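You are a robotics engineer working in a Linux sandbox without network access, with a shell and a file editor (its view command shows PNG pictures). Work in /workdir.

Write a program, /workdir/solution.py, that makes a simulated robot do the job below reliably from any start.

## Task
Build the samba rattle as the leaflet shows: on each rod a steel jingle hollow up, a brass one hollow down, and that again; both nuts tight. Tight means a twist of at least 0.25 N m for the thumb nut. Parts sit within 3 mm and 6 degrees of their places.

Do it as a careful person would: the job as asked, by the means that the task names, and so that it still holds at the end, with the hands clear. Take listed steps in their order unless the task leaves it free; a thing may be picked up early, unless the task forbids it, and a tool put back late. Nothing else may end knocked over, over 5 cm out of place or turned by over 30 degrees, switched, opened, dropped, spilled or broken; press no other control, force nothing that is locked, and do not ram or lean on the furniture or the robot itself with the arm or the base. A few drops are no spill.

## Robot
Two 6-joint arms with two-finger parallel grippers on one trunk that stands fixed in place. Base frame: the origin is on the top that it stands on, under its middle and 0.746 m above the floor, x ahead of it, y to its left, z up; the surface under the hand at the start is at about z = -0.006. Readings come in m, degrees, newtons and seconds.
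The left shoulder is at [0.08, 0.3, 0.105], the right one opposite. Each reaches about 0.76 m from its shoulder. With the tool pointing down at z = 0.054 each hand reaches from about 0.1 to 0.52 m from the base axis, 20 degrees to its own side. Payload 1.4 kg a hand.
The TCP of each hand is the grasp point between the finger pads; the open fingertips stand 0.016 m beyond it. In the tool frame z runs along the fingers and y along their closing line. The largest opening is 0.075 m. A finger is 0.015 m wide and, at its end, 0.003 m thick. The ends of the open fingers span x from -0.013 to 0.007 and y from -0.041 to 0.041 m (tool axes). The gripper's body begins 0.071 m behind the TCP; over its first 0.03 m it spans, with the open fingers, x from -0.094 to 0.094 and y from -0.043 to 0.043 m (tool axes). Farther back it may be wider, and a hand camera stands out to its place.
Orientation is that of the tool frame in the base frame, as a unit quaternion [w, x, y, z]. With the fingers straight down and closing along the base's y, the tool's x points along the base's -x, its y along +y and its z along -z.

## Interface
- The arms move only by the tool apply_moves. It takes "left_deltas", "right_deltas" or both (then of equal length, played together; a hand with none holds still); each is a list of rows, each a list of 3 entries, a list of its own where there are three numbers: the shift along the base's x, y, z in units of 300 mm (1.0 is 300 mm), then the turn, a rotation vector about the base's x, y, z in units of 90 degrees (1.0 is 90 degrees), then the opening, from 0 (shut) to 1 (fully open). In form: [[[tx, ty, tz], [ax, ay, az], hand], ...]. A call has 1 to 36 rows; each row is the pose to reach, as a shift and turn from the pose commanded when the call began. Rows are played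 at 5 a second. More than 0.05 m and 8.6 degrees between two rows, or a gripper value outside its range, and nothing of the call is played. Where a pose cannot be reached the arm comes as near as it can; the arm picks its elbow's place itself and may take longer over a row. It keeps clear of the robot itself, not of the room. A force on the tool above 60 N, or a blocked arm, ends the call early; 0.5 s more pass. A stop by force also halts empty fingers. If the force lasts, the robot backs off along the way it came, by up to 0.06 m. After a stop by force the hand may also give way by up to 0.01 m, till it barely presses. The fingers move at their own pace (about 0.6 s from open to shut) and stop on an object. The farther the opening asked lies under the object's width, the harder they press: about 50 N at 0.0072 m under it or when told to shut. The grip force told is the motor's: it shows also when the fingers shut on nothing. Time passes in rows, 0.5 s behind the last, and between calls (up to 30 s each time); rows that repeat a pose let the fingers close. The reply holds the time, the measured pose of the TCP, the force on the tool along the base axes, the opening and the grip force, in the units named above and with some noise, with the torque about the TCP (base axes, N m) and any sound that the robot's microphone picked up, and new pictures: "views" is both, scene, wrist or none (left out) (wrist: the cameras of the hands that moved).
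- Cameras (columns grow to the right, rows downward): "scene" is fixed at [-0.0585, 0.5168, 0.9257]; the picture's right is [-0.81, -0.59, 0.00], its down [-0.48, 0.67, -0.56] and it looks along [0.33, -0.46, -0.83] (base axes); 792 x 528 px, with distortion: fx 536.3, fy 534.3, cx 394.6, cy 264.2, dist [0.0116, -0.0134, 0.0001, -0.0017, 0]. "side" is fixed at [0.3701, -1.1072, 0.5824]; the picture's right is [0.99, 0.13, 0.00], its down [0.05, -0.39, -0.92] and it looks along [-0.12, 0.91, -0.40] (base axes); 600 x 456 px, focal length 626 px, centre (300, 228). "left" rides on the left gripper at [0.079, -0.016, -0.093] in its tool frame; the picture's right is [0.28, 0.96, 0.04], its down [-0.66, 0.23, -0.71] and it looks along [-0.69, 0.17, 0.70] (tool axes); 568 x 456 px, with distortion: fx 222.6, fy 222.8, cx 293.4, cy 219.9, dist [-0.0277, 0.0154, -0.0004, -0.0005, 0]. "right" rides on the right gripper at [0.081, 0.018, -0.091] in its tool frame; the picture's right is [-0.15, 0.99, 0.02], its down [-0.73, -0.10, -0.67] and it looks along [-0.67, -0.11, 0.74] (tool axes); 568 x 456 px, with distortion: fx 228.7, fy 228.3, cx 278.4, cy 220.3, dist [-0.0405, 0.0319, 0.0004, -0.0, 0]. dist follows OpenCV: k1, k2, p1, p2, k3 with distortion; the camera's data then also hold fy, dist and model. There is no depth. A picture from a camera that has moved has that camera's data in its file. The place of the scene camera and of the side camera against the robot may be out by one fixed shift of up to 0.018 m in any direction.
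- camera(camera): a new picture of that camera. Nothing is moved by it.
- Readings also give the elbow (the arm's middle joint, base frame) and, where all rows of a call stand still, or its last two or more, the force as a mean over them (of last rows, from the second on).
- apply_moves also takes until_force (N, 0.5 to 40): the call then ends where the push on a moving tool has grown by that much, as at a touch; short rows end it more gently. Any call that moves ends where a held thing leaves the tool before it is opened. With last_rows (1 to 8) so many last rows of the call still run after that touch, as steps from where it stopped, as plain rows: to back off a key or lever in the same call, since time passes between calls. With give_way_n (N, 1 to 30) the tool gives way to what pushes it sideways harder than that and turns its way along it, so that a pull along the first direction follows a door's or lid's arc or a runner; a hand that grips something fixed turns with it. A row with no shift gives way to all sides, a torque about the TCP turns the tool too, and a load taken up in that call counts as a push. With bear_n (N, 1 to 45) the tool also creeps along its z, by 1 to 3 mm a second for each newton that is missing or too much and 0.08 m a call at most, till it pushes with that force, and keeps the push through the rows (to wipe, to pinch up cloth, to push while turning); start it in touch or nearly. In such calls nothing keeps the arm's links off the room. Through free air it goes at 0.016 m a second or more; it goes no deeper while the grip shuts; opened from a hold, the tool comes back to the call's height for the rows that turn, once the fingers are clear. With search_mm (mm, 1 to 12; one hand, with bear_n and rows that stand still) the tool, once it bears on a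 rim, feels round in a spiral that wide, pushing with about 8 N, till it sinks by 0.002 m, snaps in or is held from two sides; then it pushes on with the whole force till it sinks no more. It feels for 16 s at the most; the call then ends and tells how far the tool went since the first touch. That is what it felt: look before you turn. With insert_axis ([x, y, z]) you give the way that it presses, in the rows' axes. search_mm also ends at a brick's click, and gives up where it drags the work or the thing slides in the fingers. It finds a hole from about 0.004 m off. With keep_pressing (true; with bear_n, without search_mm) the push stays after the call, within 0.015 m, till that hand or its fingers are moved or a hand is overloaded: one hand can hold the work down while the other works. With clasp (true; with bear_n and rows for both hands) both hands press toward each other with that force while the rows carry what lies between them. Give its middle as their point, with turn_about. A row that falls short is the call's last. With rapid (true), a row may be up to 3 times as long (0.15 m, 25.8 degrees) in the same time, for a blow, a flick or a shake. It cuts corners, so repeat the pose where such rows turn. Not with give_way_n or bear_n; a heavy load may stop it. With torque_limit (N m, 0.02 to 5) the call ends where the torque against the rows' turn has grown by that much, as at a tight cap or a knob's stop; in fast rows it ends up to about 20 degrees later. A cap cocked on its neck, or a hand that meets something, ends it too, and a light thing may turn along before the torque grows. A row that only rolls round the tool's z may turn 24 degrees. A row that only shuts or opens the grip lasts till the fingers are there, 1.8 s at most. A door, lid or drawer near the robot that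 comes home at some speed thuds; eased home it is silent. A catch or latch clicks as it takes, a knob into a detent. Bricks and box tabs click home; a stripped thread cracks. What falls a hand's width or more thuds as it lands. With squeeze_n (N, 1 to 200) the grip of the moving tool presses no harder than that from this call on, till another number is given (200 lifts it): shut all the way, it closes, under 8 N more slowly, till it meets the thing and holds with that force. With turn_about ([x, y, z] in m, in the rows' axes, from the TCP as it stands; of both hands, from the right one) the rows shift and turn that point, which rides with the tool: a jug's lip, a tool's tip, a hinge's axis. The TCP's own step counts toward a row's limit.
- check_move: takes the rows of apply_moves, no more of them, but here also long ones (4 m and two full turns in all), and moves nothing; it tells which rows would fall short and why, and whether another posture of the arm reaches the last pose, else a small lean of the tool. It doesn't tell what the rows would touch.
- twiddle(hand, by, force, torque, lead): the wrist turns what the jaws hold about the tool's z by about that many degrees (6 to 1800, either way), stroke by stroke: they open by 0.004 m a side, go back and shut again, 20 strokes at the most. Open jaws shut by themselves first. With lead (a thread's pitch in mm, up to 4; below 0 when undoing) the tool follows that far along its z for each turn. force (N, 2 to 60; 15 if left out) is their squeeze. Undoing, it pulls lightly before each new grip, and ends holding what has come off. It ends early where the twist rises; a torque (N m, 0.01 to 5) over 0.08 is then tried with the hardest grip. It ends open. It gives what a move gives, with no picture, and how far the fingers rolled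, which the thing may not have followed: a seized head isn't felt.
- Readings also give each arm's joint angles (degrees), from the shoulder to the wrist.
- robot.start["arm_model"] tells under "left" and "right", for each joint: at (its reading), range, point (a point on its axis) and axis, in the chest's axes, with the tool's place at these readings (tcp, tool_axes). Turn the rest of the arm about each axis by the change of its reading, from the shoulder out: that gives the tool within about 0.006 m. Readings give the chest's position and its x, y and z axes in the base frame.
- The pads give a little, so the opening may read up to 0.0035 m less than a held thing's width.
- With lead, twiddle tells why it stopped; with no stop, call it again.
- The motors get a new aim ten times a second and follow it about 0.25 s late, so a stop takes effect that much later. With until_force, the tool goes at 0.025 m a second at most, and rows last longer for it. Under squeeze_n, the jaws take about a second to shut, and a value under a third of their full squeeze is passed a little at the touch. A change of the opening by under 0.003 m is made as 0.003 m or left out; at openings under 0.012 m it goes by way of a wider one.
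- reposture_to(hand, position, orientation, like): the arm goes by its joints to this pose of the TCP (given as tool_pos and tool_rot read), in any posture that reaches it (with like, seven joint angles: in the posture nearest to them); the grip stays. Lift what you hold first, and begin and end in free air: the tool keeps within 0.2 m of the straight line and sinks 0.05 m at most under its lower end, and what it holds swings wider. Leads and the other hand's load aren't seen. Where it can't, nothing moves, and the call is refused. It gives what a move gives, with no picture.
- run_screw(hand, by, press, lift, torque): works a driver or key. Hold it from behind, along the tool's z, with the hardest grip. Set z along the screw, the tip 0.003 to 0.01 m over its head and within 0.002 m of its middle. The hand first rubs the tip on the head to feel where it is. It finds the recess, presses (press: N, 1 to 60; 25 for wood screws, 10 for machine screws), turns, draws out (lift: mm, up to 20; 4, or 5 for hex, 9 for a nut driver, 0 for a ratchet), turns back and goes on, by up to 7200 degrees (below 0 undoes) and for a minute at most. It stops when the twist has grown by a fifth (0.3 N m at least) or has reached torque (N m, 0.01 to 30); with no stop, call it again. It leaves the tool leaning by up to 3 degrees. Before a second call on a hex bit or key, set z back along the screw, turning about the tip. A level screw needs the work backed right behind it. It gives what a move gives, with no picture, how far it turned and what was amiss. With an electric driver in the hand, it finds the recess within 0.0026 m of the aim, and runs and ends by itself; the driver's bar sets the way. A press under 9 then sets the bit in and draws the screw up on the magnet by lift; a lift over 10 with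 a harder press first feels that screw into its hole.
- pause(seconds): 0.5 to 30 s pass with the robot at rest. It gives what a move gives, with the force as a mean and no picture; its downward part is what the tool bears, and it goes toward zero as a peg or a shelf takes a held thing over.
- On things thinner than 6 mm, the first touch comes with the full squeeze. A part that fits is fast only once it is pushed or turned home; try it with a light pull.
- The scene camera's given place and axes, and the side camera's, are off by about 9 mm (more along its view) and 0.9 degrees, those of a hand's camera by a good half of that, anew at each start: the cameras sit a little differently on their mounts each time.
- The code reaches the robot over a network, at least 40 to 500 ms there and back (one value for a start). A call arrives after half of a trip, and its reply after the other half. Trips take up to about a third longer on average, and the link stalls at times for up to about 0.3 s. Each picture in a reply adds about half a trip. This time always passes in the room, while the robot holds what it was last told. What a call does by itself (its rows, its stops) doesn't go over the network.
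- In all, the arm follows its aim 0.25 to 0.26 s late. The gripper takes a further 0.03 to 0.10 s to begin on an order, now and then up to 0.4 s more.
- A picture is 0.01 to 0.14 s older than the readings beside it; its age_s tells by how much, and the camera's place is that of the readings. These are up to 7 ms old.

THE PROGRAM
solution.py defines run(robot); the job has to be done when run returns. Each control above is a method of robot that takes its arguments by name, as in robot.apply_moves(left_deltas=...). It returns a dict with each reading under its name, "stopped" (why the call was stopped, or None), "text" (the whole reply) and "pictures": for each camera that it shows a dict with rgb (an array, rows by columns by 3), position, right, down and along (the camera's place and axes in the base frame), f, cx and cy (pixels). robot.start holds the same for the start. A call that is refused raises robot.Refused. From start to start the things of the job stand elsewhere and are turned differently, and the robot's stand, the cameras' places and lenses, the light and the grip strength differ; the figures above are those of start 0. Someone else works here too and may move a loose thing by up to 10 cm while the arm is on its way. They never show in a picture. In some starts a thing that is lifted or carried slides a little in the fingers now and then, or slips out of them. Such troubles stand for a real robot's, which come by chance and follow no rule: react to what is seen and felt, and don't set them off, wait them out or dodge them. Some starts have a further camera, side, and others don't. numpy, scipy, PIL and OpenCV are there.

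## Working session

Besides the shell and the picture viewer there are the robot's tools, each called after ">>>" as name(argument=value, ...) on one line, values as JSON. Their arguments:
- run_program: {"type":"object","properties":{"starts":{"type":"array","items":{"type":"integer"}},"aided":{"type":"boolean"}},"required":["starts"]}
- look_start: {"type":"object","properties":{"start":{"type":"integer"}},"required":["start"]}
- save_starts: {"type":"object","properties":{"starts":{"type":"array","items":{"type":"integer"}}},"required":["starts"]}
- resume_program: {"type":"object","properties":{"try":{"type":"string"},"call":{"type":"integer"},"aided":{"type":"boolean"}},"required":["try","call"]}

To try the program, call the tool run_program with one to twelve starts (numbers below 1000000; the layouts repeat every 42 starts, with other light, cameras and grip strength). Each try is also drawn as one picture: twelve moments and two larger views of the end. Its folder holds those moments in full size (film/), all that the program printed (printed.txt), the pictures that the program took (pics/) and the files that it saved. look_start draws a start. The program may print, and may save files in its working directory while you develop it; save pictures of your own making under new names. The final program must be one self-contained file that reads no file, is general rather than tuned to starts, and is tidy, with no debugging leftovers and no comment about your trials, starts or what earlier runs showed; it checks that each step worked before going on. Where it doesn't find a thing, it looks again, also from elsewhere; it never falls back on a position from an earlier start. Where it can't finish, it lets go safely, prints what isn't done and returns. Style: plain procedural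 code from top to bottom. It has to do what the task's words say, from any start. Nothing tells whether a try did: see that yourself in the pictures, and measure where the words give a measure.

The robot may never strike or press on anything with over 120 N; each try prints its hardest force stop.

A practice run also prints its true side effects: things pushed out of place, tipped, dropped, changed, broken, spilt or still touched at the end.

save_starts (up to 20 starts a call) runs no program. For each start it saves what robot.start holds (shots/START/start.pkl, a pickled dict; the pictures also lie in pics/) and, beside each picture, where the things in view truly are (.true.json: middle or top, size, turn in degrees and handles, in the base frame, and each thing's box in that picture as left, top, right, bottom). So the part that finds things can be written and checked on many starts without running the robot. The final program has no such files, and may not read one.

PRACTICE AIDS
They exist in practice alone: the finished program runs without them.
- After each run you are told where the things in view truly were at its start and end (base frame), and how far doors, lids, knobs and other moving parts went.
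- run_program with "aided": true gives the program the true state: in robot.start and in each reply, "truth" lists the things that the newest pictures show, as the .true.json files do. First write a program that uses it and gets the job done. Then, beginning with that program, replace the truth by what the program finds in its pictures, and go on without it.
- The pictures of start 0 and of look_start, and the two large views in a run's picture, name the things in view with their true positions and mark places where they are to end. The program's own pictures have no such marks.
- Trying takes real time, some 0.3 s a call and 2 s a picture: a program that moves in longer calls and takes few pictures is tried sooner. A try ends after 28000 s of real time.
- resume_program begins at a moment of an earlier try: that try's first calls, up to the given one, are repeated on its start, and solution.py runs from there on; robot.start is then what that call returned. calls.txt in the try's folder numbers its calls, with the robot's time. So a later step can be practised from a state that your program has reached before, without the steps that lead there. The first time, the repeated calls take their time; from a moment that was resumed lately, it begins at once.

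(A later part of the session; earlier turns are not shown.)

```bash
cd /workdir && cat src/80_nuts.py src/90_run.py dev/harness.py dev/m_flip.py
```

```text
# ---------------------------------------------------------------- tightening the nuts

TIGHT = 0.45          # N m, with a good margin over what is asked
FIRM = 0.35           # N m, enough where the fingers slip at it stroke after stroke
HOLD = 10             # N on the handle
NUT_SEAT = 82.8 * MM  # where a nut ends
HANDLE = 158          # mm along the frame
TURNED_AT = UP * 11 * MM   # in the tool frame


def plan_hold(shop, arm, x):
    """The tool pose in which shut fingers rest on the handle at x, or None."""
    point, columns = carry(shop.frame, [x * MM, 0, 18 * MM]), obstacles(shop, arm)
    best = 4, None
    for pitch, turn in product(PITCHES, (0, -30 * DEG, 30 * DEG)):
        cost = (pitch / (30 * DEG)) ** 2 + 0.25 * turn ** 2
        if cost < best[0]:
            tool = hand_pose(point, UP * 16 * MM, heading(point - arm.points[0]) + turn, pitch)
            cost += stance_cost(shop, columns, arm, raised(tool, 12 * MM), 0, 20 * MM)
            best = min(best, (cost, tool), key=lambda stance: stance[0])
    return best[1]


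def hold_down(shop, arm, tool):
    """Press on a handle with shut fingers, and stay there."""
    arm.grip = 40 * MM
    come_over(shop, arm, tool, tool[2, 3] + 50 * MM)
    planned = shop.frame
    tool = find_frame(shop, [look(arm)], [planned], 12, 8) @ inverse(planned) @ tool
    arm.grip = 13 * MM
    straight(arm, raised(tool, 12 * MM))
    bring(arm, np.zeros(3), tool[:3, 3] + UP * 10 * MM, 1.5 * MM)
    straight(arm, tool, 4 * MM, press=2)
    arm.rest = arm.joints
    follow(arm, [arm.rest], 4 * MM, press=HOLD)
    note("hold", step_between(tool, tool_now(arm)) * SHOW, arm.reply[arm.side + "_ft_force"])  # dev
    require(norm(tool_now(arm)[:3, 3] - tool[:3, 3]) < 7 * MM, "the other hand did not come to rest on the handle")


def plan_strokes(shop, arm, nut):
    """The pitch and the first and last bearing of the widest clockwise stroke that has room."""
    centre, columns = carry(shop.frame, nut.place[:3, 3]), obstacles(shop, arm, without=nut)
    bearings = heading(centre - arm.points[0]) + np.arange(90, -91, -15) * DEG
    best = 0, None
    for pitch in PITCHES:
        free = [stance_cost(shop, columns, arm, hand_pose(centre + UP * 8 * MM, TURNED_AT, bearing, pitch),
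                            40 * MM, 8 * MM) < 0.8 for bearing in bearings]
        for first, last in combinations(range(len(bearings)), 2):
            worth = (last - first) * np.cos(1.5 * pitch)
            if all(free[first:last + 1]) and worth > best[0]:
                best = worth, SimpleNamespace(arm=arm, pitch=pitch, first=bearings[first], last=bearings[last])
    return best[1]


def swing(stroke, centre, start, end, **options):
    """Turn the hand about the vertical through a point, from one bearing to another."""
    arm, path = stroke.arm, [stroke.arm.joints]
    for bearing in np.linspace(start, end, int(abs(end - start) / (7 * DEG)) + 2):
        path.append(joints_for(arm, hand_pose(centre, TURNED_AT, bearing, stroke.pitch), path[-1], margin=-2 * DEG))
        require(path[-1] is not None, "the hand cannot turn there")
    ways = np.gradient(path[1:], axis=0)
    return follow(arm, [joints + lead(3 * way) for joints, way in zip(path[1:], ways)], **options)


def wind(stroke, centre):
    """Turn the gripped nut through one stroke, slowly where it resists. Gives the bearing reached and the most twist."""
    arm, bearing, most = stroke.arm, stroke.first, 0
    idle, slow_until, give_up = arm.reply[arm.side + "_torque"][2], bearing - 2 * DEG, stroke.last
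    while bearing > give_up and most < TIGHT and holding(arm):
        slowly = bearing > slow_until
        goal = max(bearing - 3 * DEG, stroke.last) if slowly else stroke.last
        went = swing(stroke, centre, bearing, goal, press=3, torque_limit=1 if slowly else 0.2)
        if not went:    # a stop also ends the other hand's push
            follow(arm.other, [arm.other.rest], 4 * MM, press=HOLD)
        lag = wrapped(bearing_of(tool_now(arm)) - goal)
        twist = min(arm.reply[arm.side + "_torque"][2] - idle, 1.2 * STIFFNESS[5] * lag) * went * holding(arm)
        bearing, most = goal if went else goal + lag, max(most, twist)
        if twist > 0.15 or not went:
            slow_until = bearing - 36 * DEG
        if twist > FIRM:
            give_up = max(give_up, bearing - 40 * DEG)
        note("wind", round((stroke.first - bearing) / DEG), went, round(lag / DEG, 1), round(arm.reply[arm.side + "_torque"][2] - idle, 2), arm.reply["left_ft_force"], arm.reply["right_ft_force"], round(arm.opening / MM, 1))  # dev
    return bearing + wrapped(bearing_of(tool_now(arm)) - bearing), most


def see_nut(shop, arm, nut):
    """The middle of a nut on its post."""
    views = [look(arm)]
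    frame = find_frame(shop, views, [shop.frame], 6, 5)
    place = see_on_pin(views, frame, "nut", nut.place[0, 3] / MM, NUT_SEAT)
    require(place is not None, "it is not on its post")
    nut.place = at_height(nut.place, (inverse(frame) @ place)[2, 3])
    return place[:3, 3]


def tighten(shop, nut):
    """Screw a nut down until it is tight, while the other hand holds the frame by its far handle."""
    x = nut.place[0, 3] / MM
    arm = shop.arms[bool(x * shop.frame[1, 0] < 0)]
    hold = plan_hold(shop, arm.other, -np.sign(x) * HANDLE)
    require(hold is not None, "the other hand cannot hold the frame")
    hold_down(shop, arm.other, hold)
    stroke = plan_strokes(shop, arm, nut)
    require(stroke, "there is no room to turn it")
    note("STROKE", x, arm.side, round(stroke.pitch / DEG), round((stroke.first - stroke.last) / DEG))  # dev
    arm.grip = WIDTH["nut"] + 15 * MM
    come_over(shop, arm, hand_pose(carry(shop.frame, nut.place[:3, 3]), TURNED_AT, stroke.first, stroke.pitch), 135 * MM)
    home, twists = see_nut(shop, arm, nut), [0]
    for height in (22 * MM, 3 * MM):
        straight(arm, hand_pose(home + UP * height, TURNED_AT, stroke.first, stroke.pitch))
    while twists[-1] < TIGHT and min(twists[-3:]) < FIRM:
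        require(len(twists) * (stroke.first - stroke.last) < 10 * 2 * np.pi, "it turns without getting tight")
        if len(twists) > 1:
            swing(stroke, centre + UP * 2 * MM, bearing, stroke.first)
        centre = see_nut(shop, arm, nut)
        bring(arm, TURNED_AT, centre, 1.2 * MM)
        set_grip(arm, WIDTH["nut"] - 9 * MM)
        require(holding(arm) and arm.opening < WIDTH["nut"] + 2 * MM, "the fingers did not close on it")
        homeward = np.clip((home - centre) * [0.4, 0.4, 0], -2 * MM, 2 * MM)
        bearing, twist = wind(stroke, centre + homeward)
        twists.append(twist)
        set_grip(arm, WIDTH["nut"] + 15 * MM)
    require(nut.place[2, 3] < NUT_SEAT + 3 * MM, "it jams before it is down")


# ---------------------------------------------------------------- the job

# The leaflet's steps: the kind of part, the pins that each get one, and the height at which it sits.
STEPS = [("steel", RODS, 22.3 * MM), ("brass", RODS, 23.3 * MM), ("steel", RODS, 33 * MM), ("brass", RODS, 34 * MM),
         ("sleeve", POSTS, 40 * MM), ("rail", [0], 67.5 * MM), ("nut", POSTS, 89.3 * MM)]


def set_frame_handy(shop):
    """Move the bare frame if the two hands cannot work on it where it stands."""
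    for _ in range(2):
        if awkwardness(shop, "frame", shop.frame) > 1:
            succeeds("frame", lay_ready, shop, SimpleNamespace(kind="frame", place=shop.frame))
            clear_away(shop)
            take_stock(shop, look_over(shop))


def make_tight(shop, nut):
    for _ in range(4):
        tight = succeeds("nut", tighten, shop, nut)
        clear_away(shop)
        if tight:
            shop.tight += 1
            return
        seek_frame(shop, look_over(shop))
    raise RuntimeError("a nut could not be tightened")


def run(robot):
    shop = open_shop(robot)
    try:
        survey(shop)
        set_frame_handy(shop)
        for kind, pins, seat in STEPS:
            checkpoint(shop)  # dev
            pins = list(pins)
            while pins:
                pins.remove(add_part(shop, kind, pins, seat))
        for nut in shop.built[-2:]:
            checkpoint(shop)  # dev
            make_tight(shop, nut)
        print("The rattle is built and both nuts are tight.")
    except (RuntimeError, robot.Refused) as trouble:
        print(f"Not finished: {trouble}.")
        print(f"Parts not fitted: {dict(missing(shop))}. Nuts not tight: {COUNT['nut'] - shop.tight}.")
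        clear_away(shop)


# ---- dev harness
import pickle as _pk, time as _tm
_LOG=[]
class _Rec:
    def __init__(s,r):
        s._r=r;s.start=r.start;s.Refused=r.Refused;s.n=0;s._note('start',{},r.start)
    def _note(s,name,kw,r):
        _LOG.append((name,kw,{k:(v if k!='pictures' else {c:{a:b for a,b in p.items() if a!='rgb'} for c,p in v.items()}) for k,v in r.items()}))
    def __getattr__(s,name):
        if name.startswith('__'): raise AttributeError(name)
        def f(**kw):
            s.n+=1
            try: r=getattr(s._r,name)(**kw)
            except s.Refused as e:
                _LOG.append((name,kw,{'refused':str(e),'pictures':{}}));raise
            s._note(name,kw,r)
            if r.get('stopped') or 'out of reach' in r['text']: note('!!',name,r.get('stopped'),[v for k,v in r.items() if 'out of reach' in k])
            for k,v in r.items():
                if 'sound' in k or 'heard' in k: note('!! sound',v)
            return r
        return f
_run=run
def run(robot):
    global _R
    _R=_Rec(robot)
    try: _run(_R)
    finally:
        if type(robot).__name__!='Replay': _pk.dump(_LOG,open('log.pkl','wb'))
        print('cpu',round(_tm.process_time()))
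SHOW=np.repeat([1e3,1/DEG],3)
np.set_printoptions(precision=2,suppress=True,linewidth=200)
def note(*a): print(_R.n,*a,file=open('notes.txt','a'))
def sketch(view,*things):
    _LOG[-1][2]['sketch']=(view.arm.side,view.camera,view.tool,view.opening,view.joints,_LOG[-1][2].get('sketch',[()])[-1]+things)
def checkpoint(shop):
    for a in shop.arms: a.robot=None
    shop.robot=None;rep=[a.reply for a in shop.arms]
    for a in shop.arms: a.reply={k:v for k,v in a.reply.items() if k!='pictures'}
    _pk.dump(shop,open(f'shop{_R.n}.pkl','wb'));note('checkpoint')
    for a in shop.arms: a.robot=_R
    shop.robot=_R
def restore(robot):
    import zlib,base64
    shop=_pk.loads(zlib.decompress(base64.b64decode(_STATE)));shop.robot=robot;shop.table=shop.table.astype(np.float32)*0.004
    for a in shop.arms: a.robot=robot
    return shop


def in_turn(shop,kind):
    return sorted((p for p in shop.loose if p.kind==kind),key=lambda p:(on_peg(kind,p.place),-round(lean(p.place)),apart(p.place,pose([0.25,0,0]))))
def run(robot):
    shop=open_shop(robot);survey(shop);checkpoint(shop)
    if min(apart(p.place,pose(shop.arms[0].points[0])) for p in shop.loose if p.kind in('nut','rail'))<0.135:
        for kind,pins,seat in STEPS[4:]:
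            pins=list(pins)
            while pins: pins.remove(add_part(shop,kind,pins,seat))
        return clear_away(shop)
    for kind in('steel','brass','nut'):
        part=in_turn(shop,kind)[0];part.place=part.place@pose(axes=rot([np.pi,0,0]))
        print('flip',kind,succeeds(kind,turn_over,shop,part));clear_away(shop)
        take_stock(shop,look_over(shop));checkpoint(shop)
        part=in_turn(shop,kind)[0];print((part.place[:3,3]/MM).round(),round(lean(part.place)/DEG))
        print(succeeds(kind,add_part,shop,kind,[106 if kind=='nut' else 0],{'steel':22.3,'brass':23.3,'nut':89.3}[kind]*MM))
    clear_away(shop)
```

```bash
cd /workdir && cat src/40_camera.py src/42_parts.py
```

```text
# ---------------------------------------------------------------- the hand cameras

# The fingers' outlines as a hand's camera sees them, with y measured outward from the pad.
FINGERS = MM * np.array([
    [[-44.22, 0.39, -35.82], [-29.65, 0.48, -15.04], [-16.87, 0.06, 1.17], [-4.13, 0.07, 15.4], [7.35, 0.07, 15.25],
     [7.15, 2.66, 14.03], [7.39, 6.83, -11.09], [7.57, 7.54, -13.96], [8.41, 21.19, -49.31]],
    [[-37.38, 0.8, -25.74], [-26.84, 0.51, -9.09], [-17.51, -0.1, 1.18], [-4.59, -0.06, 15.93], [7.2, 0, 15.73],
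     [6.29, 2.86, 14.77], [6.13, 7.45, -10.61], [6.32, 8.22, -13.28], [6.04, 23.13, -48.56]]])
FINGER_ROOT = MM * np.array([[12, 27, -66], [20, 27, -75], [20, 0, -75], [-60, 0, -62]])
PALM = MM * np.array([[-60, 70, -62], [-60, -70, -62], [10, -70, -140], [10, 70, -140]])


def finger_outline(arm, opening, side, root=False):
    points = FINGERS[0 if side == arm.mirror else 1]
    points = np.vstack([points, FINGER_ROOT]) if root else points
    return ((points + [0, opening / 2, 0]) * [1, side, 1])[::side]


def pixels(view, points):
    """Where points of the room lie in a picture."""
    local = carry(inverse(view.camera), points)
    x, y = np.moveaxis(local[..., :2] / np.maximum(local[..., 2:], MM), -1, 0)
    k1, k2, p1, p2 = view.distortion[:4]
    r2 = np.minimum(x * x + y * y, 4)
    scale = 1 + k1 * r2 + k2 * r2 * r2 + 2 * np.clip(p1 * y + p2 * x, -0.1, 0.1)
    bent = np.stack([x * scale + p2 * r2, y * scale + p1 * r2], axis=-1)
    return np.clip(bent * np.diag(view.lens)[:2] + view.lens[:2, 2], -20000, 20000)


def sample(image, places, how=cv2.INTER_LINEAR):
    return cv2.remap(image, places.astype(np.float32), None, how)


def hand_mask(view, holding=False):
    """1 where the hand hides nothing. A held part is hidden by the camera's own side's finger at most."""
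    mask = np.ones(view.image.shape[:2], np.uint8)
    shapes = [finger_outline(view.arm, view.opening, side, root=True) for side in (1, -1)
              if not holding or side * view.arm.mount[1, 3] > view.opening / 2]
    for shape in shapes + [PALM]:
        cv2.fillPoly(mask, [pixels(view, carry(view.tool, shape)).round().astype(np.int32)], 0)
    return cv2.erode(mask, np.ones((7, 7), np.uint8), borderValue=0)


def place_view(view):
    view.tool = true_pose(view.arm, view.joints)
    view.camera = view.tool @ view.arm.mount


def make_view(arm, picture):
    view = SimpleNamespace(
        arm=arm, joints=arm.joints + arm.play, opening=arm.opening, likeness={},
        image=picture["rgb"].astype(np.float32) * arm.balance,
        lens=np.array([[picture["f"], 0, picture["cx"]], [0, picture.get("fy", picture["f"]), picture["cy"]],
                       [0, 0, 1]]),
        distortion=np.array(picture.get("dist", np.zeros(5)), float))
    place_view(view)
    view.mask = hand_mask(view)
    return view


def look(arm):
    return make_view(arm, arm.robot.camera(camera=arm.side)["pictures"][arm.side])


def beads(view, line):
    """Points along a line of corners, a few pixels apart, with their pixels and the normals there."""
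    lengths = norm(np.diff(unit(line - view.camera[:3, 3]), axis=0)) * view.lens[0, 0]
    at = np.interp(np.arange(1, lengths.sum(), 3), np.r_[0, np.cumsum(lengths)], np.arange(len(line)))
    way = np.diff(line, axis=0)[at.astype(int)]
    points = line[at.astype(int)] + way * (at % 1)[:, None]
    places = pixels(view, points)
    along = unit(pixels(view, points + 0.1 * MM * unit(way)) - places)
    return points, places, along[:, ::-1] * [1, -1]


def edge_offsets(image, places, normals, reach):
    """How far along each normal the nearest clear edge lies, and how strong it is.

    In an image of one channel, only edges that fall along the normal count.
    """
    steps = np.arange(-reach - 1, reach + 1.01, 0.5)
    line = places[:, None] + steps[:, None] * normals[:, None]
    aside = normals[:, None, ::-1] * [0.8, -0.8]
    profile = sum(sample(image, line + k * aside, cv2.INTER_CUBIC) for k in (-1, 0, 1)) / 3
    slope = (profile[:, :-3] + profile[:, 1:-2] - profile[:, 2:-1] - profile[:, 3:]) / 2
    slope = norm(slope) if slope.ndim == 3 else slope
    steps = steps[2:-3] + 0.25
    before, here, after = slope[:, :-2], slope[:, 1:-1], slope[:, 2:]
    peaks = here * (here >= before) * (here >= after)
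    best = np.arange(len(places)), np.argmax(peaks * np.exp(-0.5 * (steps / reach) ** 2), axis=1)
    bend = np.minimum(before[best] - 2 * here[best] + after[best], -1e-9)
    return steps[best[1]] + 0.25 * np.clip((before[best] - after[best]) / bend, -1, 1), peaks[best]


def edge_slopes(view, points, normals, about):
    """How far outline points move along their normals as their body shifts, and turns about a point."""
    places = pixels(view, points)
    slopes = np.stack([((pixels(view, points + 1e-6 * axis) - places) * normals).sum(axis=1) / 1e-6
                       for axis in np.eye(3)], axis=1)
    return np.hstack([slopes, np.cross(points - about, slopes)])


def edge_weights(offsets, reach):
    return 2 / np.hypot(1, offsets / (0.2 * reach))


def best_step(terms, straying, spread):
    """The least-squares step for rows of weighted slopes and misses, with a pull back to the expected."""
    slopes = terms[:, :-1] * spread
    return spread * np.linalg.solve(slopes.T @ slopes + np.eye(len(spread)),
                                    slopes.T @ terms[:, -1] - straying / spread)


def find_mount(arm, views):
    """Find how the camera sits on the hand and what its colour cast is, from the dark grey fingers."""
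    view = SimpleNamespace(**vars(views[0]))
    view.camera = arm.mount
    image = np.mean([other.image for other in views], axis=0)
    outlines = [finger_outline(arm, view.opening, side) for side in (1, -1)]
    points, _, normals = map(np.vstack, zip(*[beads(view, line) for line in outlines]))
    shade = cv2.GaussianBlur(np.log(image.mean(axis=2) + 5), (0, 0), 1.5)
    shifts, scores = MM * np.array(list(product(np.arange(-18, 18.1, 1.2), repeat=3))), []
    for some in np.array_split(shifts, 31):
        places = pixels(view, points[::3] - some[:, None])
        contrast = sample(shade, places + 2 * normals[::3]) - sample(shade, places - 2 * normals[::3])
        scores.extend(np.clip(contrast, -0.15, 0.3).sum(axis=1))
    view.camera = pose(shifts[np.argmax(scores)]) @ arm.mount
    for reach in (5, 4, 3, 2, 2, 2):
        points, places, normals = map(np.vstack, zip(*[beads(view, line) for line in outlines]))
        offsets, strength = edge_offsets(-image.mean(axis=2), places, normals, reach)
        inside = np.all((places > 8) & (places < np.array(shade.shape[::-1]) - 8), axis=1)
        weights = edge_weights(offsets, reach) * (strength > 3) * inside
        terms = np.c_[-edge_slopes(view, points, normals, view.camera[:3, 3]), offsets] * weights[:, None]
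        view.camera = nudged(view.camera, best_step(terms, step_between(arm.mount, view.camera),
                                                    np.repeat([5 * MM, 0.4 * DEG], 3)))
    grey = np.median(sample(image, (places - 5 * normals)[None, inside])[0], axis=0)
    arm.mount, arm.balance = view.camera, grey.mean() / grey
    for view in views:
        view.image = view.image * arm.balance
        place_view(view)
        view.mask = hand_mask(view)
    arm.dbg = np.median(np.abs(offsets))  # dev


# ---------------------------------------------------------------- the parts

def ring(radius, *heights, x=0, count=36):
    angles = np.arange(count) * 2 * np.pi / count
    return MM * np.array([[x + radius * np.cos(a), radius * np.sin(a), z] for z in heights for a in angles])


def corners(xs, ys, zs):
    return MM * np.array(list(product(xs, ys, zs)))


RODS, POSTS = (-56, 0, 56), (-106, 106)    # in mm along the frame
JINGLES = ("steel", "brass")
COUNT = {"steel": 6, "brass": 6, "sleeve": 2, "rail": 1, "nut": 2}

# A part is drawn from convex pieces, from the top down, each in its colour or as a mere mark.
SHAPES = {
    "frame": [("mark", ring(2.89, 72, 87.3, x=x)) for x in POSTS]
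    + [("frame", corners([x], (-15, 15), [17.3])) for x in (-124.7, 124.7)]
    + [("frame", corners((-150, 150), (-17.55, 17.55), (0, 16.9)))],
    "rail": [("mark", ring(3.5 if x in POSTS else 2.85, 5, x=x)) for x in RODS + POSTS]
    + [("rail", corners((-125.1, 125.1), (-16.14, 16.14), (-4.8, 5)))],
    "steel": [("mark", ring(2.75, -4.2)), ("steel", np.vstack([ring(21.88, -0.5, 0.5), ring(6, -5)])),
              ("mark", ring(2.75, -4.5))],
    "brass": [("mark", ring(2.7, 4.3)), ("brass", np.vstack([ring(21.75, -0.5, 0.5), ring(6, 5)])),
              ("mark", ring(2.7, 4.2))],
    "sleeve": [("mark", ring(3.3, 22.3)), ("sleeve", ring(8.73, -22.5, 22.3)), ("mark", ring(3.3, -22.5))],
    "nut": [("mark", ring(3.1, 5.55)), ("nut", ring(12.95, -5.55, 5.55, count=12)), ("brass", ring(7.2, -10, -5.55)),
            ("mark", ring(3.1, -10))]}
BODIES = {kind: dict(shape)[kind] for kind, shape in SHAPES.items()}
STORED_AT = {"frame": 0, "rail": 19 * MM, "steel": 24.75 * MM, "brass": 17.6 * MM, "sleeve": 22.5 * MM, "nut": 10 * MM}


def underside(kind, place):
    """The height of a part's lowest point."""
    return min(carry(place, piece)[:, 2].min() for _, piece in SHAPES[kind])


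def likeness(view, kind):
    """How much each pixel looks like this kind of part."""
    if kind not in view.likeness:
        red, green, blue = np.moveaxis(np.log(cv2.GaussianBlur(view.image, (0, 0), 0.7) + 3), -1, 0)
        bright = np.maximum(np.maximum(red, green), blue)
        red, blue = red - green, blue - green
        if kind == "frame":
            like = np.clip((np.minimum(-red, -1.8 * blue) - 0.1) / 0.4, 0, 1)
        elif kind in ("rail", "brass"):
            like = np.clip((np.minimum(red, 0) - blue - 0.4) / 0.45, 0, 1)
            glare = (view.image / view.arm.balance)[..., 1] > 235
            like = np.where(glare & (kind == "brass"), cv2.dilate(like, np.ones((11, 11))), like)
        elif kind == "sleeve":
            like = np.clip((blue - 0.5 * red - 0.2) / 0.5, 0, 1)
        elif kind == "steel":
            pale = np.clip(3 - np.hypot(red, blue) / 0.14, 0, 1) * np.clip((bright - 3.7) / 0.5, 0, 1)
            like = pale * np.clip(0.85 - 4 * red + 1.9 * blue, 0, 1.3)
        else:
            like = -2 * np.maximum(bright, 3.0) - 3 * np.clip(np.abs(red), 0, 0.2)
        view.likeness[kind] = like.astype(np.float16)
    return view.likeness[kind].astype(np.float32)


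def assembly(built):
    """The shape of the frame with these parts on it. Of a stack of jingles, only the top one shows."""
    stacks = {round(part.place[0, 3] / MM): part for part in built if part.kind in JINGLES}
    pieces = SHAPES["frame"] + [(colour, carry(part.place, piece)) for part in built for colour, piece in SHAPES[part.kind]
                                if part.kind not in JINGLES or any(part is top for top in stacks.values())]
    for x in RODS:
        foot = stacks[x].place[2, 3] / MM + 5 * (stacks[x].kind == "brass") if x in stacks else 18
        pieces.append(("mark", ring(2, foot, 71.5, x=x, count=12)))
    return sorted(pieces, key=lambda piece: -piece[1][:, 2].max())


def silhouettes(view, shape, place):
    """For each piece that shows: its colour, and points, pixels and outward normals along its outline."""
    found, mask = [], view.mask.copy()
    for colour, piece in shape[::1 if (inverse(place) @ view.camera)[2, 3] > 0 else -1]:
        rays = unit(carry(inverse(view.camera) @ place, piece))
        middle = rays.mean(axis=0)
        if middle[2] > 0.1:
            flat = rays[:, :2] / (rays @ middle)[:, None]
            order = cv2.convexHull(flat.astype(np.float32), returnPoints=False)[:, 0]
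            points, places, normals = beads(view, carry(place, piece[np.r_[order, order[0]]]))
            spots = np.clip(places.round(), 0, np.array(mask.shape[::-1]) - 1).astype(np.int32)
            x, y, z = carry(inverse(view.tool), points).T
            in_pad = (np.abs(y) > view.opening / 2 - MM) & (x < 9 * MM) & (z < 18 * MM) & (z - x < 23 * MM)
            on_handle = np.abs(carry(inverse(place), points)[:, 0]) > 125.5 * MM
            ahead = carry(inverse(view.camera), points)[:, 2] > 10 * MM
            shown = (mask[spots[:, 1], spots[:, 0]] > 0) & ahead & ~in_pad & ~on_handle
            if shown.any():
                found.append((colour, points[shown], places[shown], normals[shown]))
                cv2.polylines(cv2.fillPoly(mask, [spots], 0), [spots], True, 0, 5)
    return found


def edge_terms(view, shape, place, reach):
    """Weighted slopes and misses of a shape's edges in a view, and which points of its outline fit."""
    terms, fitting = [np.zeros((0, 7))], [np.zeros(0, bool)]
    for colour, points, places, normals in silhouettes(view, shape, place):
        if colour != "mark" or reach <= 3:
            image = view.image if reach <= 3 else 60 * likeness(view, colour)
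            offsets, strength = edge_offsets(image, places, normals, reach)
            clear = strength > (4 if colour == "nut" else 8)
            if colour != "mark":
                inner, outer = sample(likeness(view, colour), places + (offsets + [[-2], [2]])[..., None] * normals)
                fitting.append(clear & (inner - outer > 0.2) & (np.abs(offsets) < 1))
                clear = clear * np.where(inner - outer > 0.2, 1, 0.7 * (colour in ("steel", "nut") and reach <= 3))
            weights = edge_weights(offsets, reach) * clear
            terms.append(np.c_[edge_slopes(view, points, normals, place[:3, 3]), offsets] * weights[:, None])
    return np.vstack(terms), np.concatenate(fitting)


def fitted(views, shape, guess, spread):
    """The pose that fits a shape's edges best, and the share of its outline that is borne out.

    The spread tells how far off the guess may be, along and about the shape's own axes.
    """
    place, axes = guess, np.kron(np.eye(2), guess[:3, :3])
    for reach in (3, 3, 3, 2, 2, 2, 2):
        terms, fitting = map(np.concatenate, zip(*[edge_terms(view, shape, place, reach) for view in views]))
        terms[:, :6] = terms[:, :6] @ axes
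        place = nudged(place, axes @ best_step(terms, step_between(guess, place) @ axes, spread))
    return place, fitting.sum() / (len(fitting) + 4)


def on_edges(view, shape, place):
    """The share of a shape's outlines and marks that lies right on edges, whatever their colours."""
    hits = [np.zeros(4)]
    for colour, _, places, normals in silhouettes(view, shape, place):
        offsets, strength = edge_offsets(view.image, places, normals, 2)
        hits.append((strength > (4 if colour == "nut" else 8)) * np.exp(-2 * offsets ** 2))
    return np.concatenate(hits).mean()


def leeway(across, up, tilt, turn):
    return np.array([across * MM, across * MM, up * MM, tilt * DEG, tilt * DEG, turn * DEG])


def searched(views, shape, guesses, shifts):
    """Of the guessed poses and their shifts, the one whose outlines lie best on edges in the pictures."""
    results = []
    for guess in guesses:
        score, count = np.zeros(len(shifts)), 4
        for view in views:
            for colour, points, _, normals in silhouettes(view, shape, guess):
                every = len(points) // 80 + 1
                places = pixels(view, points[::every] + shifts[:, None])
                inner, outer = places - 1.7 * normals[::every], places + 1.7 * normals[::every]
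                ratio = (sample(view.image, inner) + 10) / (sample(view.image, outer) + 10)
                evidence = norm(np.log(ratio)).clip(0, 0.5) * 0.6
                if colour != "mark":
                    like = likeness(view, colour)
                    evidence += (sample(like, inner) - sample(like, outer)).clip(-0.3, 0.5)
                score += (evidence * sample(view.mask, places)).sum(axis=1)
                count += places.shape[1]
        score = score / count - 0.5 * norm(shifts)
        results.append((score.max(), pose(shifts[score.argmax()]) @ guess))
    return max(results, key=lambda result: result[0])[1]


def level_shifts(most, step=2):
    return corners(np.arange(-most, most + 0.1, step), np.arange(-most, most + 0.1, step), [0])
```

```bash
cd /workdir && cat src/45_rough.py src/47_fine.py src/48_table.py src/50_find.py; ls runs | tail -12; cat dev/n.sh dev/lo.py dev/calls.py
```

```text
# ---------------------------------------------------------------- the table from above

CELL = 2 * MM
MAP = np.stack(np.meshgrid(np.arange(-0.2, 0.9, CELL), np.arange(-0.9, 1.0, CELL), [0.0]), axis=-1)[:, :, 0]
MIDDLE = norm((MAP - [0.3, 0, 0]) / [0.2, 0.45, 1]) < 1    # the cells right ahead of the arms


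def from_above(view, height, *images):
    """Images of a view, as they fall on the cells of the map at this height."""
    places = cv2.resize(pixels(view, MAP[2::5, 2::5] + UP * height).astype(np.float32), None, fx=5, fy=5)
    return [sample(image, places) for image in images]


def rough_calibration(arm, views):
    """Find the joints' offsets from marks that show in several pictures."""
    sift = cv2.SIFT_create(contrastThreshold=0.012)
    seen = []
    for view in views:
        grey, mask = from_above(view, 10 * MM, view.image.mean(axis=2).clip(0, 255).astype(np.uint8), view.mask)
        spots = sift.detect(grey, cv2.erode(mask, np.ones((9, 9), np.uint8)))
        spots = {spot.pt: cv2.KeyPoint(*spot.pt, spot.size, 0, 0, spot.octave) for spot in spots if spot.size < 8}
        spots, looks = sift.compute(grey, list(spots.values()))
        points = np.array([(*spot.pt, 0) for spot in spots]).reshape(-1, 3) * CELL + MAP[0, 0] + UP * 10 * MM
        seen.append((points, looks, unit(carry(inverse(view.camera), points))))
    pairs = []
    for (i, (points, looks, rays)), (j, (others, other_looks, other_rays)) in combinations(enumerate(seen), 2):
        if min(len(points), len(others)) > 2:
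            for best, second in cv2.BFMatcher().knnMatch(looks, other_looks, 2):
                a, b = best.queryIdx, best.trainIdx
                if best.distance < min(200, 0.8 * second.distance) and norm(points[a] - others[b]) < 70 * MM:
                    pairs.append((i, j, rays[a], other_rays[b]))
    first, second, first_rays, second_rays = map(np.array, zip(*pairs))

    def misses(change):
        errors = ERROR_MEAN + np.r_[change, np.zeros(12)] * ERROR_SPREAD
        cameras = np.array([true_pose(arm, view.joints, errors) @ arm.mount for view in views])
        a = np.einsum("nij,nj->ni", cameras[first, :3, :3], first_rays)
        b = np.einsum("nij,nj->ni", cameras[second, :3, :3], second_rays)
        base = cameras[second, :3, 3] - cameras[first, :3, 3]
        across_a, across_b = np.cross(base, a), np.cross(base, b)
        apart = 250 * (across_a * b).sum(axis=1) / (np.hypot(norm(across_a), norm(across_b)) + 1e-9)
        return np.r_[np.sign(apart) * np.sqrt(np.log1p((apart / slack) ** 2)) * 0.5, change]

    change = np.zeros(6)
    for slack in (8, 3, 1):
        change = least_squares(misses, change).x
    arm.errors = ERROR_MEAN + np.r_[change, np.zeros(12)] * ERROR_SPREAD
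    start = views[0].joints
    arm.errors[6:9] = chain(arm, start)[0][:3, 3] + UP * 5 * MM - true_pose(arm, start)[:3, 3]
    for view in views:
        place_view(view)
    arm.dbg = len(first), np.percentile(np.abs(misses(change)) * 2, [25, 50, 75])  # dev


def blended(views, height, image_of):
    """One map from many views, each cell mostly from the views nearest to it."""
    total, weights = 0, 1e-9
    for view in views:
        image, mask = from_above(view, height, image_of(view), view.mask)
        weight = mask * cv2.resize(norm(MAP[2::5, 2::5] - view.camera[:3, 3]) ** -6, None, fx=5, fy=5)
        total, weights = total + image * weight, weights + weight
    return np.where(weights > 1e-9, total / weights, np.nan).astype(np.float32)


def candidates(views, kind, region=True, lift=0):
    """Likely poses for parts of a kind, the likeliest first: where the map has their colour and shape."""
    if kind in ("frame", "rail"):
        rim = np.vstack([corners(np.linspace(-118, 118, 10), (-17, 17), [0]), corners((-125, 125), (-8, 0, 8), [0])])
        outward = np.where(np.abs(rim) >= [125 * MM, 17 * MM, 1], np.sign(rim), 0)
        turns = np.arange(0, 180, 2) * DEG
    else:
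        rim = ring(BODIES[kind][0, 0] / MM, 0, count=16)
        outward, turns = unit(rim), [0]
    for view in views:
        view.likeness.clear()
    level = blended(views, max(STORED_AT[kind], 12 * MM) + lift, lambda view: likeness(view, kind))
    plain = np.nan_to_num(level, nan=np.nanmedian(level))
    cells = np.flatnonzero((cv2.morphologyEx(plain, cv2.MORPH_GRADIENT, np.ones((25, 25))) > 0.3) & region)
    scores, headings = np.zeros(level.size), np.zeros(level.size)
    for turn in turns:
        inner, outer = [np.round((rim + side * outward) @ rot(-UP * turn) / CELL).astype(int) @ [1, level.shape[1], 0]
                        for side in (-5 * MM, 7 * MM)]
        score = np.mean([np.nan_to_num(level.take(cells + a, mode="clip") - level.take(cells + b, mode="clip"),
                                       nan=0.1).clip(-0.5, 0.5) for a, b in zip(inner, outer)], axis=0) * 2
        better = score > scores[cells]
        scores[cells[better]], headings[cells[better]] = score[better], turn
    scores = cv2.GaussianBlur(scores.reshape(level.shape), (0, 0), 0.8).ravel()
    places, found = MAP.reshape(-1, 3), []
    while scores.max() > 0.4 and len(found) < 12:
        best = scores.argmax()
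        found.append(pose(places[best] + UP * STORED_AT[kind], rot(UP * headings[best])))
        found[-1][3, 0] = scores[best] * 1e-12  # dev
        scores[norm(places - places[best]) < max(1.5 * norm(rim).max(), 20 * MM)] = 0
    return found


def fine_calibration(arms, views):
    """Fit the arms' errors, together with the places of the larger parts, to those parts' edges."""
    kinds, guesses = zip(*[(kind, place) for kind, count in (("frame", 1), ("rail", 1), ("steel", 6), ("brass", 6))
                           for place in candidates(views, kind)[:count]])
    places, expected = list(guesses), [arm.errors for arm in arms]
    spread = np.concatenate([ERROR_SPREAD] * 2 + [
        leeway(10, 0.1, 0.05, 3) if kind == "frame" else leeway(10, 0.5, 1, 3) for kind in kinds])
    for reach in (12, 9, 6, 4, 3, 3, 2, 2):
        rows = []
        for view in views:
            arm, column = view.arm, 18 * (view.arm is arms[1])
            twists = np.array([step_between(view.tool, true_pose(arm, view.joints, arm.errors + 1e-6 * one)) / 1e-6
                               for one in np.eye(18)])
            for index, (kind, place) in enumerate(zip(kinds, places)):
                if norm(place[:3, 3] - view.camera[:3, 3]) < 0.48:
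                    terms = edge_terms(view, SHAPES[kind], place, reach)[0] * 0.4
                    shifts = twists[:, :3] + np.cross(twists[:, 3:], place[:3, 3] - view.tool[:3, 3])
                    row = np.zeros((len(terms), len(spread) + 1))
                    row[:, column:column + 18] = -terms[:, :6] @ np.c_[shifts, twists[:, 3:]].T
                    row[:, 36 + 6 * index:42 + 6 * index], row[:, -1] = terms[:, :6], terms[:, 6]
                    rows.append(row)
        straying = [arm.errors - errors for arm, errors in zip(arms, expected)] + list(map(step_between, guesses, places))
        step = best_step(np.vstack(rows), np.concatenate(straying), spread)
        for arm, change in zip(arms, step[:36].reshape(2, 18)):
            arm.errors = arm.errors + change
        places = list(map(nudged, places, step[36:].reshape(-1, 6)))
        for view in views:
            place_view(view)
    arms[0].dbg = kinds, guesses, places, np.vstack(rows)[:, -1]  # dev


def read_map(cells, points):
    """A map's values at rows of points."""
    return sample(cells, ((points - MAP[0, 0])[..., :2] / CELL).clip(0, [540, 940]))


def depth_inside(region, gaps):
    """How far each cell lies inside a region, once gaps of so many cells in it are closed."""
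    region = cv2.morphologyEx(region, cv2.MORPH_CLOSE, cv2.getStructuringElement(cv2.MORPH_ELLIPSE, (gaps, gaps)))
    return CELL * (cv2.distanceTransform(region, cv2.DIST_L2, 5) - cv2.distanceTransform(1 - region, cv2.DIST_L2, 5))


def roughness(view):
    shade = np.log(cv2.GaussianBlur(view.image, (0, 0), 1.2) + 10)
    return cv2.morphologyEx(shade, cv2.MORPH_GRADIENT, np.ones((3, 3))).max(axis=2)


def bare_map(views):
    """For each cell of the map, how far it is from anything that lies on the table."""
    rough = np.nan_to_num(blended(views, 4 * MM, roughness), nan=1)
    smooth = rough < max(0.055, 2 * np.percentile(rough[MIDDLE], 30))
    patches = cv2.connectedComponents(smooth.astype(np.uint8), connectivity=4)[1]
    return depth_inside((patches == np.bincount(patches[smooth & MIDDLE]).argmax()).astype(np.uint8), 5) + 3 * MM


def table_map(views):
    """For each cell of the map, how far it lies inside the open table, clear of walls and leaflet."""
    red, green, blue = [blended(views, 0, lambda view: np.log(view.image[..., channel] + 3)) for channel in range(3)]
    tint = cv2.GaussianBlur(np.nan_to_num(np.dstack([red - green + 0.02, 0.5 * (blue - green)])), (0, 0), 1)
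    bare = bare_map(views) > 4 * MM
    usual = np.median(tint[bare & MIDDLE], axis=0)
    wooden = (tint[..., 0] > 0.1) & (tint[..., 1] < -0.08)
    by_robot = np.all(np.abs(MAP - [0.055, 0, 0]) < [0.1, 0.43, 1], axis=-1)
    plain = (tint @ usual > 0.55 * usual @ usual) & (unit(tint) @ unit(usual) > 0.85) | wooden | bare | by_robot
    plain = cv2.morphologyEx(plain.astype(np.uint8), cv2.MORPH_OPEN, np.ones((3, 3), np.uint8))
    outline = max(cv2.findContours(plain, cv2.RETR_EXTERNAL, cv2.CHAIN_APPROX_SIMPLE)[0], key=cv2.contourArea)
    return depth_inside(cv2.fillPoly(np.zeros_like(plain), [outline], 1), 25)


# ---------------------------------------------------------------- finding things

SURVEY = DEG * np.array([
    [0, 0, 88, 85, 90, 0], [-20, -12, 104, 76, 90, 20], [-20, -10, 98, 85, 80, 110], [45, -5, 92, 85, 80, 95],
    [45, 12, 78, 84, 100, 30], [55, -12, 100, 78, 90, -5], [70, 0, 88, 85, 80, -50], [55, 0, 88, 85, 105, -110],
    [15, 0, 88, 85, 105, -115], [-10, -5, 92, 85, 78, -85], [25, 5, 80, 82, 90, -25], [0, 5, 82, 85, 100, 50],
    [0, -24, 110, 85, 90, 0]])
LEANS = {"steel": (0, 180, 20, 45), "brass": (0, 180, 20, 45), "sleeve": (0, 90), "rail": [0], "nut": (0, 90, 180)}


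def best_views(views, place, count=5):
    """The nearest views that show this place."""
    around = carry(pose(place[:3, 3]), ring(16, 0, count=6))[None]
    showing = [view for view in views if sample(view.mask, pixels(view, around)).all()]
    return sorted(showing, key=lambda view: norm(view.camera[:3, 3] - place[:3, 3]))[:count]


def resting_poses(kind, place):
    """The ways in which a part can lie at a place, on the table or on a board."""
    turns = [(heading(place[:3, 0]), tilt) for tilt in LEANS[kind] if tilt % 180 == 0]
    turns += [(turn * DEG, tilt) for tilt in LEANS[kind] if tilt % 180
              for turn in range(0, 180 if kind == "sleeve" else 360, 15 if tilt == 90 else 40)]
    lying = [tilted(place[:3, 3], turn, tilt * DEG) for turn, tilt in turns]
    return [raised(way, floor * MM - underside(kind, way)) for way in lying for floor in (0, 8)]


def play_of(kind, place):
    """How far a resting part may be from where it is guessed."""
    turn = 15 if kind == "nut" else 2
    if kind in JINGLES:
        return leeway(3, 1.5, 2 if np.sin(lean(place)) < 0.1 else 8, turn)
    if np.sin(lean(place)) > 0.7:
        return np.array([1.5 * MM, 3 * MM, 3 * MM, 8 * DEG, 0.5 * DEG, turn * DEG])
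    return leeway(3, 1.5, 0.2, turn)


def fitted_near(views, kind, guesses, most, step=2):
    """The pose of a resting part within so many mm of one of the guesses, and how well it is borne out."""
    guess = searched(views, SHAPES[kind], guesses, level_shifts(most, step))
    return fitted(views, SHAPES[kind], guess, play_of(kind, guess))


def on_peg(kind, place):
    return kind in JINGLES and abs(place[2, 3] - STORED_AT[kind]) < 3 * MM and lean(place) < 8 * DEG


def hole_contrast(view, kind, place):
    """How much the spot where a jingle's hole should be stands out from all around it. In a bowl it is fainter."""
    middles = SHAPES[kind][0][1].mean(axis=0) + level_shifts(1, 1)[:, None]
    spots = pixels(view, carry(place, middles + np.vstack([np.zeros(3), ring(4.5, 0, count=8)])))
    colours = np.log(sample(view.image, spots) + 10)
    colours = colours - 0.6 * colours.mean(axis=2, keepdims=True)
    return norm(colours[:, 1:] - colours[:, :1]).min(axis=1).max() + 0.1 * (middles[0, 0, 2] * place[2, 2] < 0)


def which_way_up(views, kind, place):
    """A jingle's outline is the same either way up, but off its peg its hole tells."""
    if kind not in JINGLES or on_peg(kind, place):
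        return place
    return max(place, place @ pose(axes=rot([np.pi, 0, 0])),
               key=lambda way: sum(hole_contrast(view, kind, way) for view in views))


def settle(views, kind, place):
    """How a part lies near a place, and how well the views bear that out."""
    stored, support = fitted_near(views, kind, [place], 24 if kind == "sleeve" else 6)
    likely = abs(stored[2, 3] - place[2, 3]) < 3 * MM
    if support < 0.75 or not likely:
        other, other_support = fitted_near(views, kind, resting_poses(kind, place), 24 if kind == "sleeve" else 12)
        if other_support > support + 0.12 * likely:
            return which_way_up(views, kind, other), other_support
    return which_way_up(views, kind, stored), support


def find(shop, views, kind, count):
    """The poses of up to so many loose parts of a kind."""
    found, pins = [], [shop.frame @ pose([x * MM, 0, 0]) for x in RODS + POSTS]
    for lift in (0, -13 * MM):
        for place in candidates(views, kind, shop.table > -25 * MM, lift):
            near, sure = best_views(views, place, 8 if kind == "rail" else 5), [fit[0] for fit in found if fit[1] > 0.6]
            if near and len(sure) < count and all(apart(place, other) > 18 * MM for other in sure):
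                place, support = settle(near, kind, place)
                note("find", kind, place[:3, 3] / MM, round(lean(place) / DEG), round(support, 2))  # dev
                doubts = [apart(place, other) < 12 * MM for other in shop.empty + [part.place for part in shop.loose]]
                if support > 0.4 and all(apart(place, pin) > 8 * MM for pin in pins):
                    found.append((place, support - 0.2 * sum(doubts)))
    places = []
    for place, _ in sorted(found, key=lambda fit: -fit[1]):
        if all(apart(place, other) > 16 * MM for other in places):
            places.append(place)
    return places[:count]


def find_frame(shop, views, guesses, along, across):
    """Find the frame within so many mm of one of the guesses, and give its pose as these views have it."""
    shape, best = assembly(shop.built), (None, 0.25)
    shifts = corners(np.arange(-along, along + 1, 2), np.arange(-across, across + 1), [0])
    for guess in guesses:
        near = best_views(views, guess, 8) or views
        guess = searched(near, shape, [guess], shifts @ guess[:3, :3].T)
        best = max(best, fitted(near, shape, guess, leeway(2, 1.2, 0.25, 1)), key=lambda fit: fit[1])
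    place = best[0]
    require(place is not None, "the frame is not where it was")
    note("frame", step_between(shop.frame, place) * SHOW, round(best[1], 2))  # dev
    sketch(views[-1], (list(shop.built), place))  # dev
    shop.frame = pose(place[:3, 3] * [1, 1, 0], rot(UP * heading(place[:3, 0])))
    return place


def seek_frame(shop, views):
    """Find the frame where it was or, from many views, anywhere: by its bar or by the rail on top of it."""
    places = [shop.frame] if shop.built else []
    if len(views) > 1:
        places += candidates(views, "frame")[:2]
        if any(part.kind == "rail" for part in shop.built):
            places += candidates(views, "rail", lift=50 * MM)[:2]
    turned = [place @ pose(axes=rot(UP * np.pi * (place[:3, 0] @ shop.frame[:3, 0] < 0))) for place in places]
    return find_frame(shop, views, [at_height(place, 0) for place in turned], 20, 8)


def missing(shop):
    """How many parts of each kind are still to go on the frame."""
    return Counter(COUNT) - Counter(part.kind for part in shop.built)


def take_stock(shop, views):
    """Find the frame and all the parts that are still to go on it."""
    shop.bare, shop.loose = bare_map(views), []
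    seek_frame(shop, views)
    for kind, count in missing(shop).items():
        shop.loose += [SimpleNamespace(kind=kind, place=place) for place in find(shop, views, kind, count)]


def sweep(arm, closely=False):
    """Pictures of the table all round one arm; for a close search also from between the usual places."""
    views = []
    for joints, following in zip(SURVEY, np.roll(SURVEY, -1, axis=0)):
        for share in (0, 0.5) if closely else [0]:
            follow(arm, [joints + share * (following - joints)])
            views.append(look(arm))
    follow(arm, [FOLDED])
    return views


def open_shop(robot):
    """What is known about the arms and the things, before the first look."""
    arms = [make_arm(robot, side) for side in ("left", "right")]
    arms[0].other, arms[1].other = arms[1], arms[0]
    return SimpleNamespace(robot=robot, arms=arms, frame=pose(axes=rot(UP * np.pi / 2)),
                           built=[], loose=[], pegs=[], empty=[], failed=[], tight=0)


def survey(shop):
    """Look over the table with both hands, learn the arms' errors and find all the parts."""
    arms, robot = shop.arms, shop.robot
    views = [make_view(arm, robot.start["pictures"][arm.side]) for arm in arms]
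    follow(arms[1], [SURVEY[0], FOLDED])
    for arm in arms:
        views += sweep(arm)
        own = [view for view in views if view.arm is arm]
        find_mount(arm, own)
        rough_calibration(arm, own)
    fine_calibration(arms, views)
    shop.table = table_map(views)
    take_stock(shop, views)
    shop.pegs = [part.place for part in shop.loose if on_peg(part.kind, part.place)]
023_start23
023_start24
023_start26
023_start29
023_start30
024_start1
025_start11
025_start16
025_start19
025_start2
025_start23
025_start26
#!/bin/bash
# n.sh run from to [pattern]
awk -v a=$2 -v b=$3 '$1>=a && $1<=b' /workdir/runs/$1/notes.txt | grep -E "${4:-.}" | grep -v nudge | cut -c1-${5:-130}
# helpers: views of a recorded survey / look_over
exec(open('/workdir/dev/t0.py').read())
def shops(R): return sorted((int(os.path.basename(f)[4:-4]),f) for f in glob.glob(R.dir+'/shop*.pkl'))
def views_between(R,shop,a,b):
    V=[]
    for i in range(a,b+1):
        r=R.L[i][2]
        if 'left_tool_pos' in r:
            for arm in shop.arms: take_readings(arm,r)
        for arm in shop.arms:
            if arm.side in r['pictures']: V.append(make_view(arm,R.get(i)['pictures'][arm.side]));V[-1].call=i
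    return V
def first(run):
    R=Replay(run);n,f=shops(R)[0];shop=pickle.load(open(f,'rb'));return R,shop,views_between(R,shop,0,n)
def last(run):
    R=Replay(run);(a,_),(n,f)=shops(R)[-2:];shop=pickle.load(open(f,'rb'));return R,shop,views_between(R,shop,a+1,n)
def topdown(V,h=0): return np.nan_to_num(np.dstack([blended(V,h,lambda v:v.image[...,c]) for c in(2,1,0)]))
def cell(p): return tuple(((np.asarray(p)[:2]-MAP[0,0,:2])/CELL).round().astype(int).tolist())
SHOW=np.repeat([1e3,1/DEG],3)
def sketch(*a): pass
_s=open('/workdir/dev/sk.py').read();exec(_s[_s.index('def getview'):_s.index('if __name__')])
cv2.setNumThreads(1)
def keeps_clear(*a): return True
import pickle,sys
L=pickle.load(open(f'/workdir/runs/{sys.argv[1]}/log.pkl','rb'))
a,b=int(sys.argv[2]),int(sys.argv[3])
for i in range(a,min(b+1,len(L))):
    n,kw,r=L[i]
    if n!='apply_moves': continue
    s=[k for k in kw if 'deltas' in k][0][:-7]
    s2=sys.argv[4] if len(sys.argv)>4 else s
    print(i,s[0],len(kw[s+'_deltas']),r[s2+'_joint angles'],r[s2+'_tool_pos'],r[s2+'_ft_force'],r[s2+'_opening'],'STOP' if r['stopped'] else '')
```

```bash
cd /workdir && cat runs/025_start19/printed.txt | head -20; dev/n.sh 025_start19 0 9999 "PLAN|TROUBLE|LAY|!!|part |checkpoint|TRAVEL" | tail -50
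```

```text
nut: the frame has moved
nut: it is not where it was
nut: it is not on the frame
nut: it is not where it was
nut: it is not on the frame
nut: it is not where it was
nut: it is not on the frame
cpu 164
55 checkpoint
55 PLAN sleeve -106 left (0, 0, 0.0)
58 part [ 0.03  0.31  0.59 -0.02 -0.09 -0.46] 0.89
62 part [-0.45  0.31 -0.34 -0.02 -0.13 -0.37] 0.91
88 PLAN sleeve 106 left (6, 6, 0.05)
91 part [-0.77  0.33  1.15  0.03 -0.13 -0.17] 0.91
94 part [-0.26  0.04 -0.6   0.01 -0.1   0.15] 0.76
118 PLAN rail 0 left (0, 0, 0.3)
121 part [ 0.6  -0.75 -1.52 -0.18 -0.04 -0.06] 0.94
125 part [-0.04  0.32  0.49  0.14 -0.05  0.01] 0.87
238 PLAN nut 106 left (-18, -18, 1.72)
241 part [ 0.2   0.87 -0.45 -0.01  0.01 -2.81] 0.42
247 part [ 1.38  1.67  1.48  0.   -0.   -1.44] 0.25
320 TROUBLE the frame has moved
396 PLAN nut -106 left (-36, -36, 1.79)
406 part [-1.08  0.17  0.93 -0.01  0.   -4.24] 0.33
406 TROUBLE it is not where it was
471 TROUBLE it is not on the frame
471 checkpoint
480 PLAN nut -106 right (48, -42, 12.52)
484 TRAVEL [6.53 5.86 6.77 6.79]
488 part [ 7.37 -6.07  0.22 -1.22  4.52  4.26] 0.0
488 TROUBLE it is not where it was
494 TRAVEL [6.52 6.7  5.95 6.79]
552 TROUBLE it is not on the frame
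552 checkpoint
567 PLAN nut -106 left (-36, -36, 2.79)
577 part [ 2.02  4.22 -0.97 -0.    0.01  3.98] 0.32
577 TROUBLE it is not where it was
642 TROUBLE it is not on the frame
642 checkpoint
658 PLAN nut -106 left (-42, -42, 3.06)
665 part [-1.64  0.38  0.78 -0.02 -0.   -1.32] 0.62
669 part [ 0.2  -0.15  0.22  0.01 -0.03 -3.48] 0.59
```

```bash
cd /workdir && dev/n.sh 025_start23 0 9999 "PLAN|TROUBLE|LAY|!!|checkpoint|TRAVEL" | head -30
```

```text
55 checkpoint
64 PLAN sleeve 106 left (0, 0, 0.02)
100 PLAN sleeve -106 left (12, 12, 0.28)
101 TROUBLE the hand did not get there
158 TROUBLE it is not on the frame
158 checkpoint
158 PLAN sleeve -106 right (12, 12, 0.16)
196 PLAN rail 0 left (0, 0, 0.24)
244 PLAN nut 106 left (0, 0, 0.18)
280 PLAN nut -106 left (36, 36, 2.61)
```

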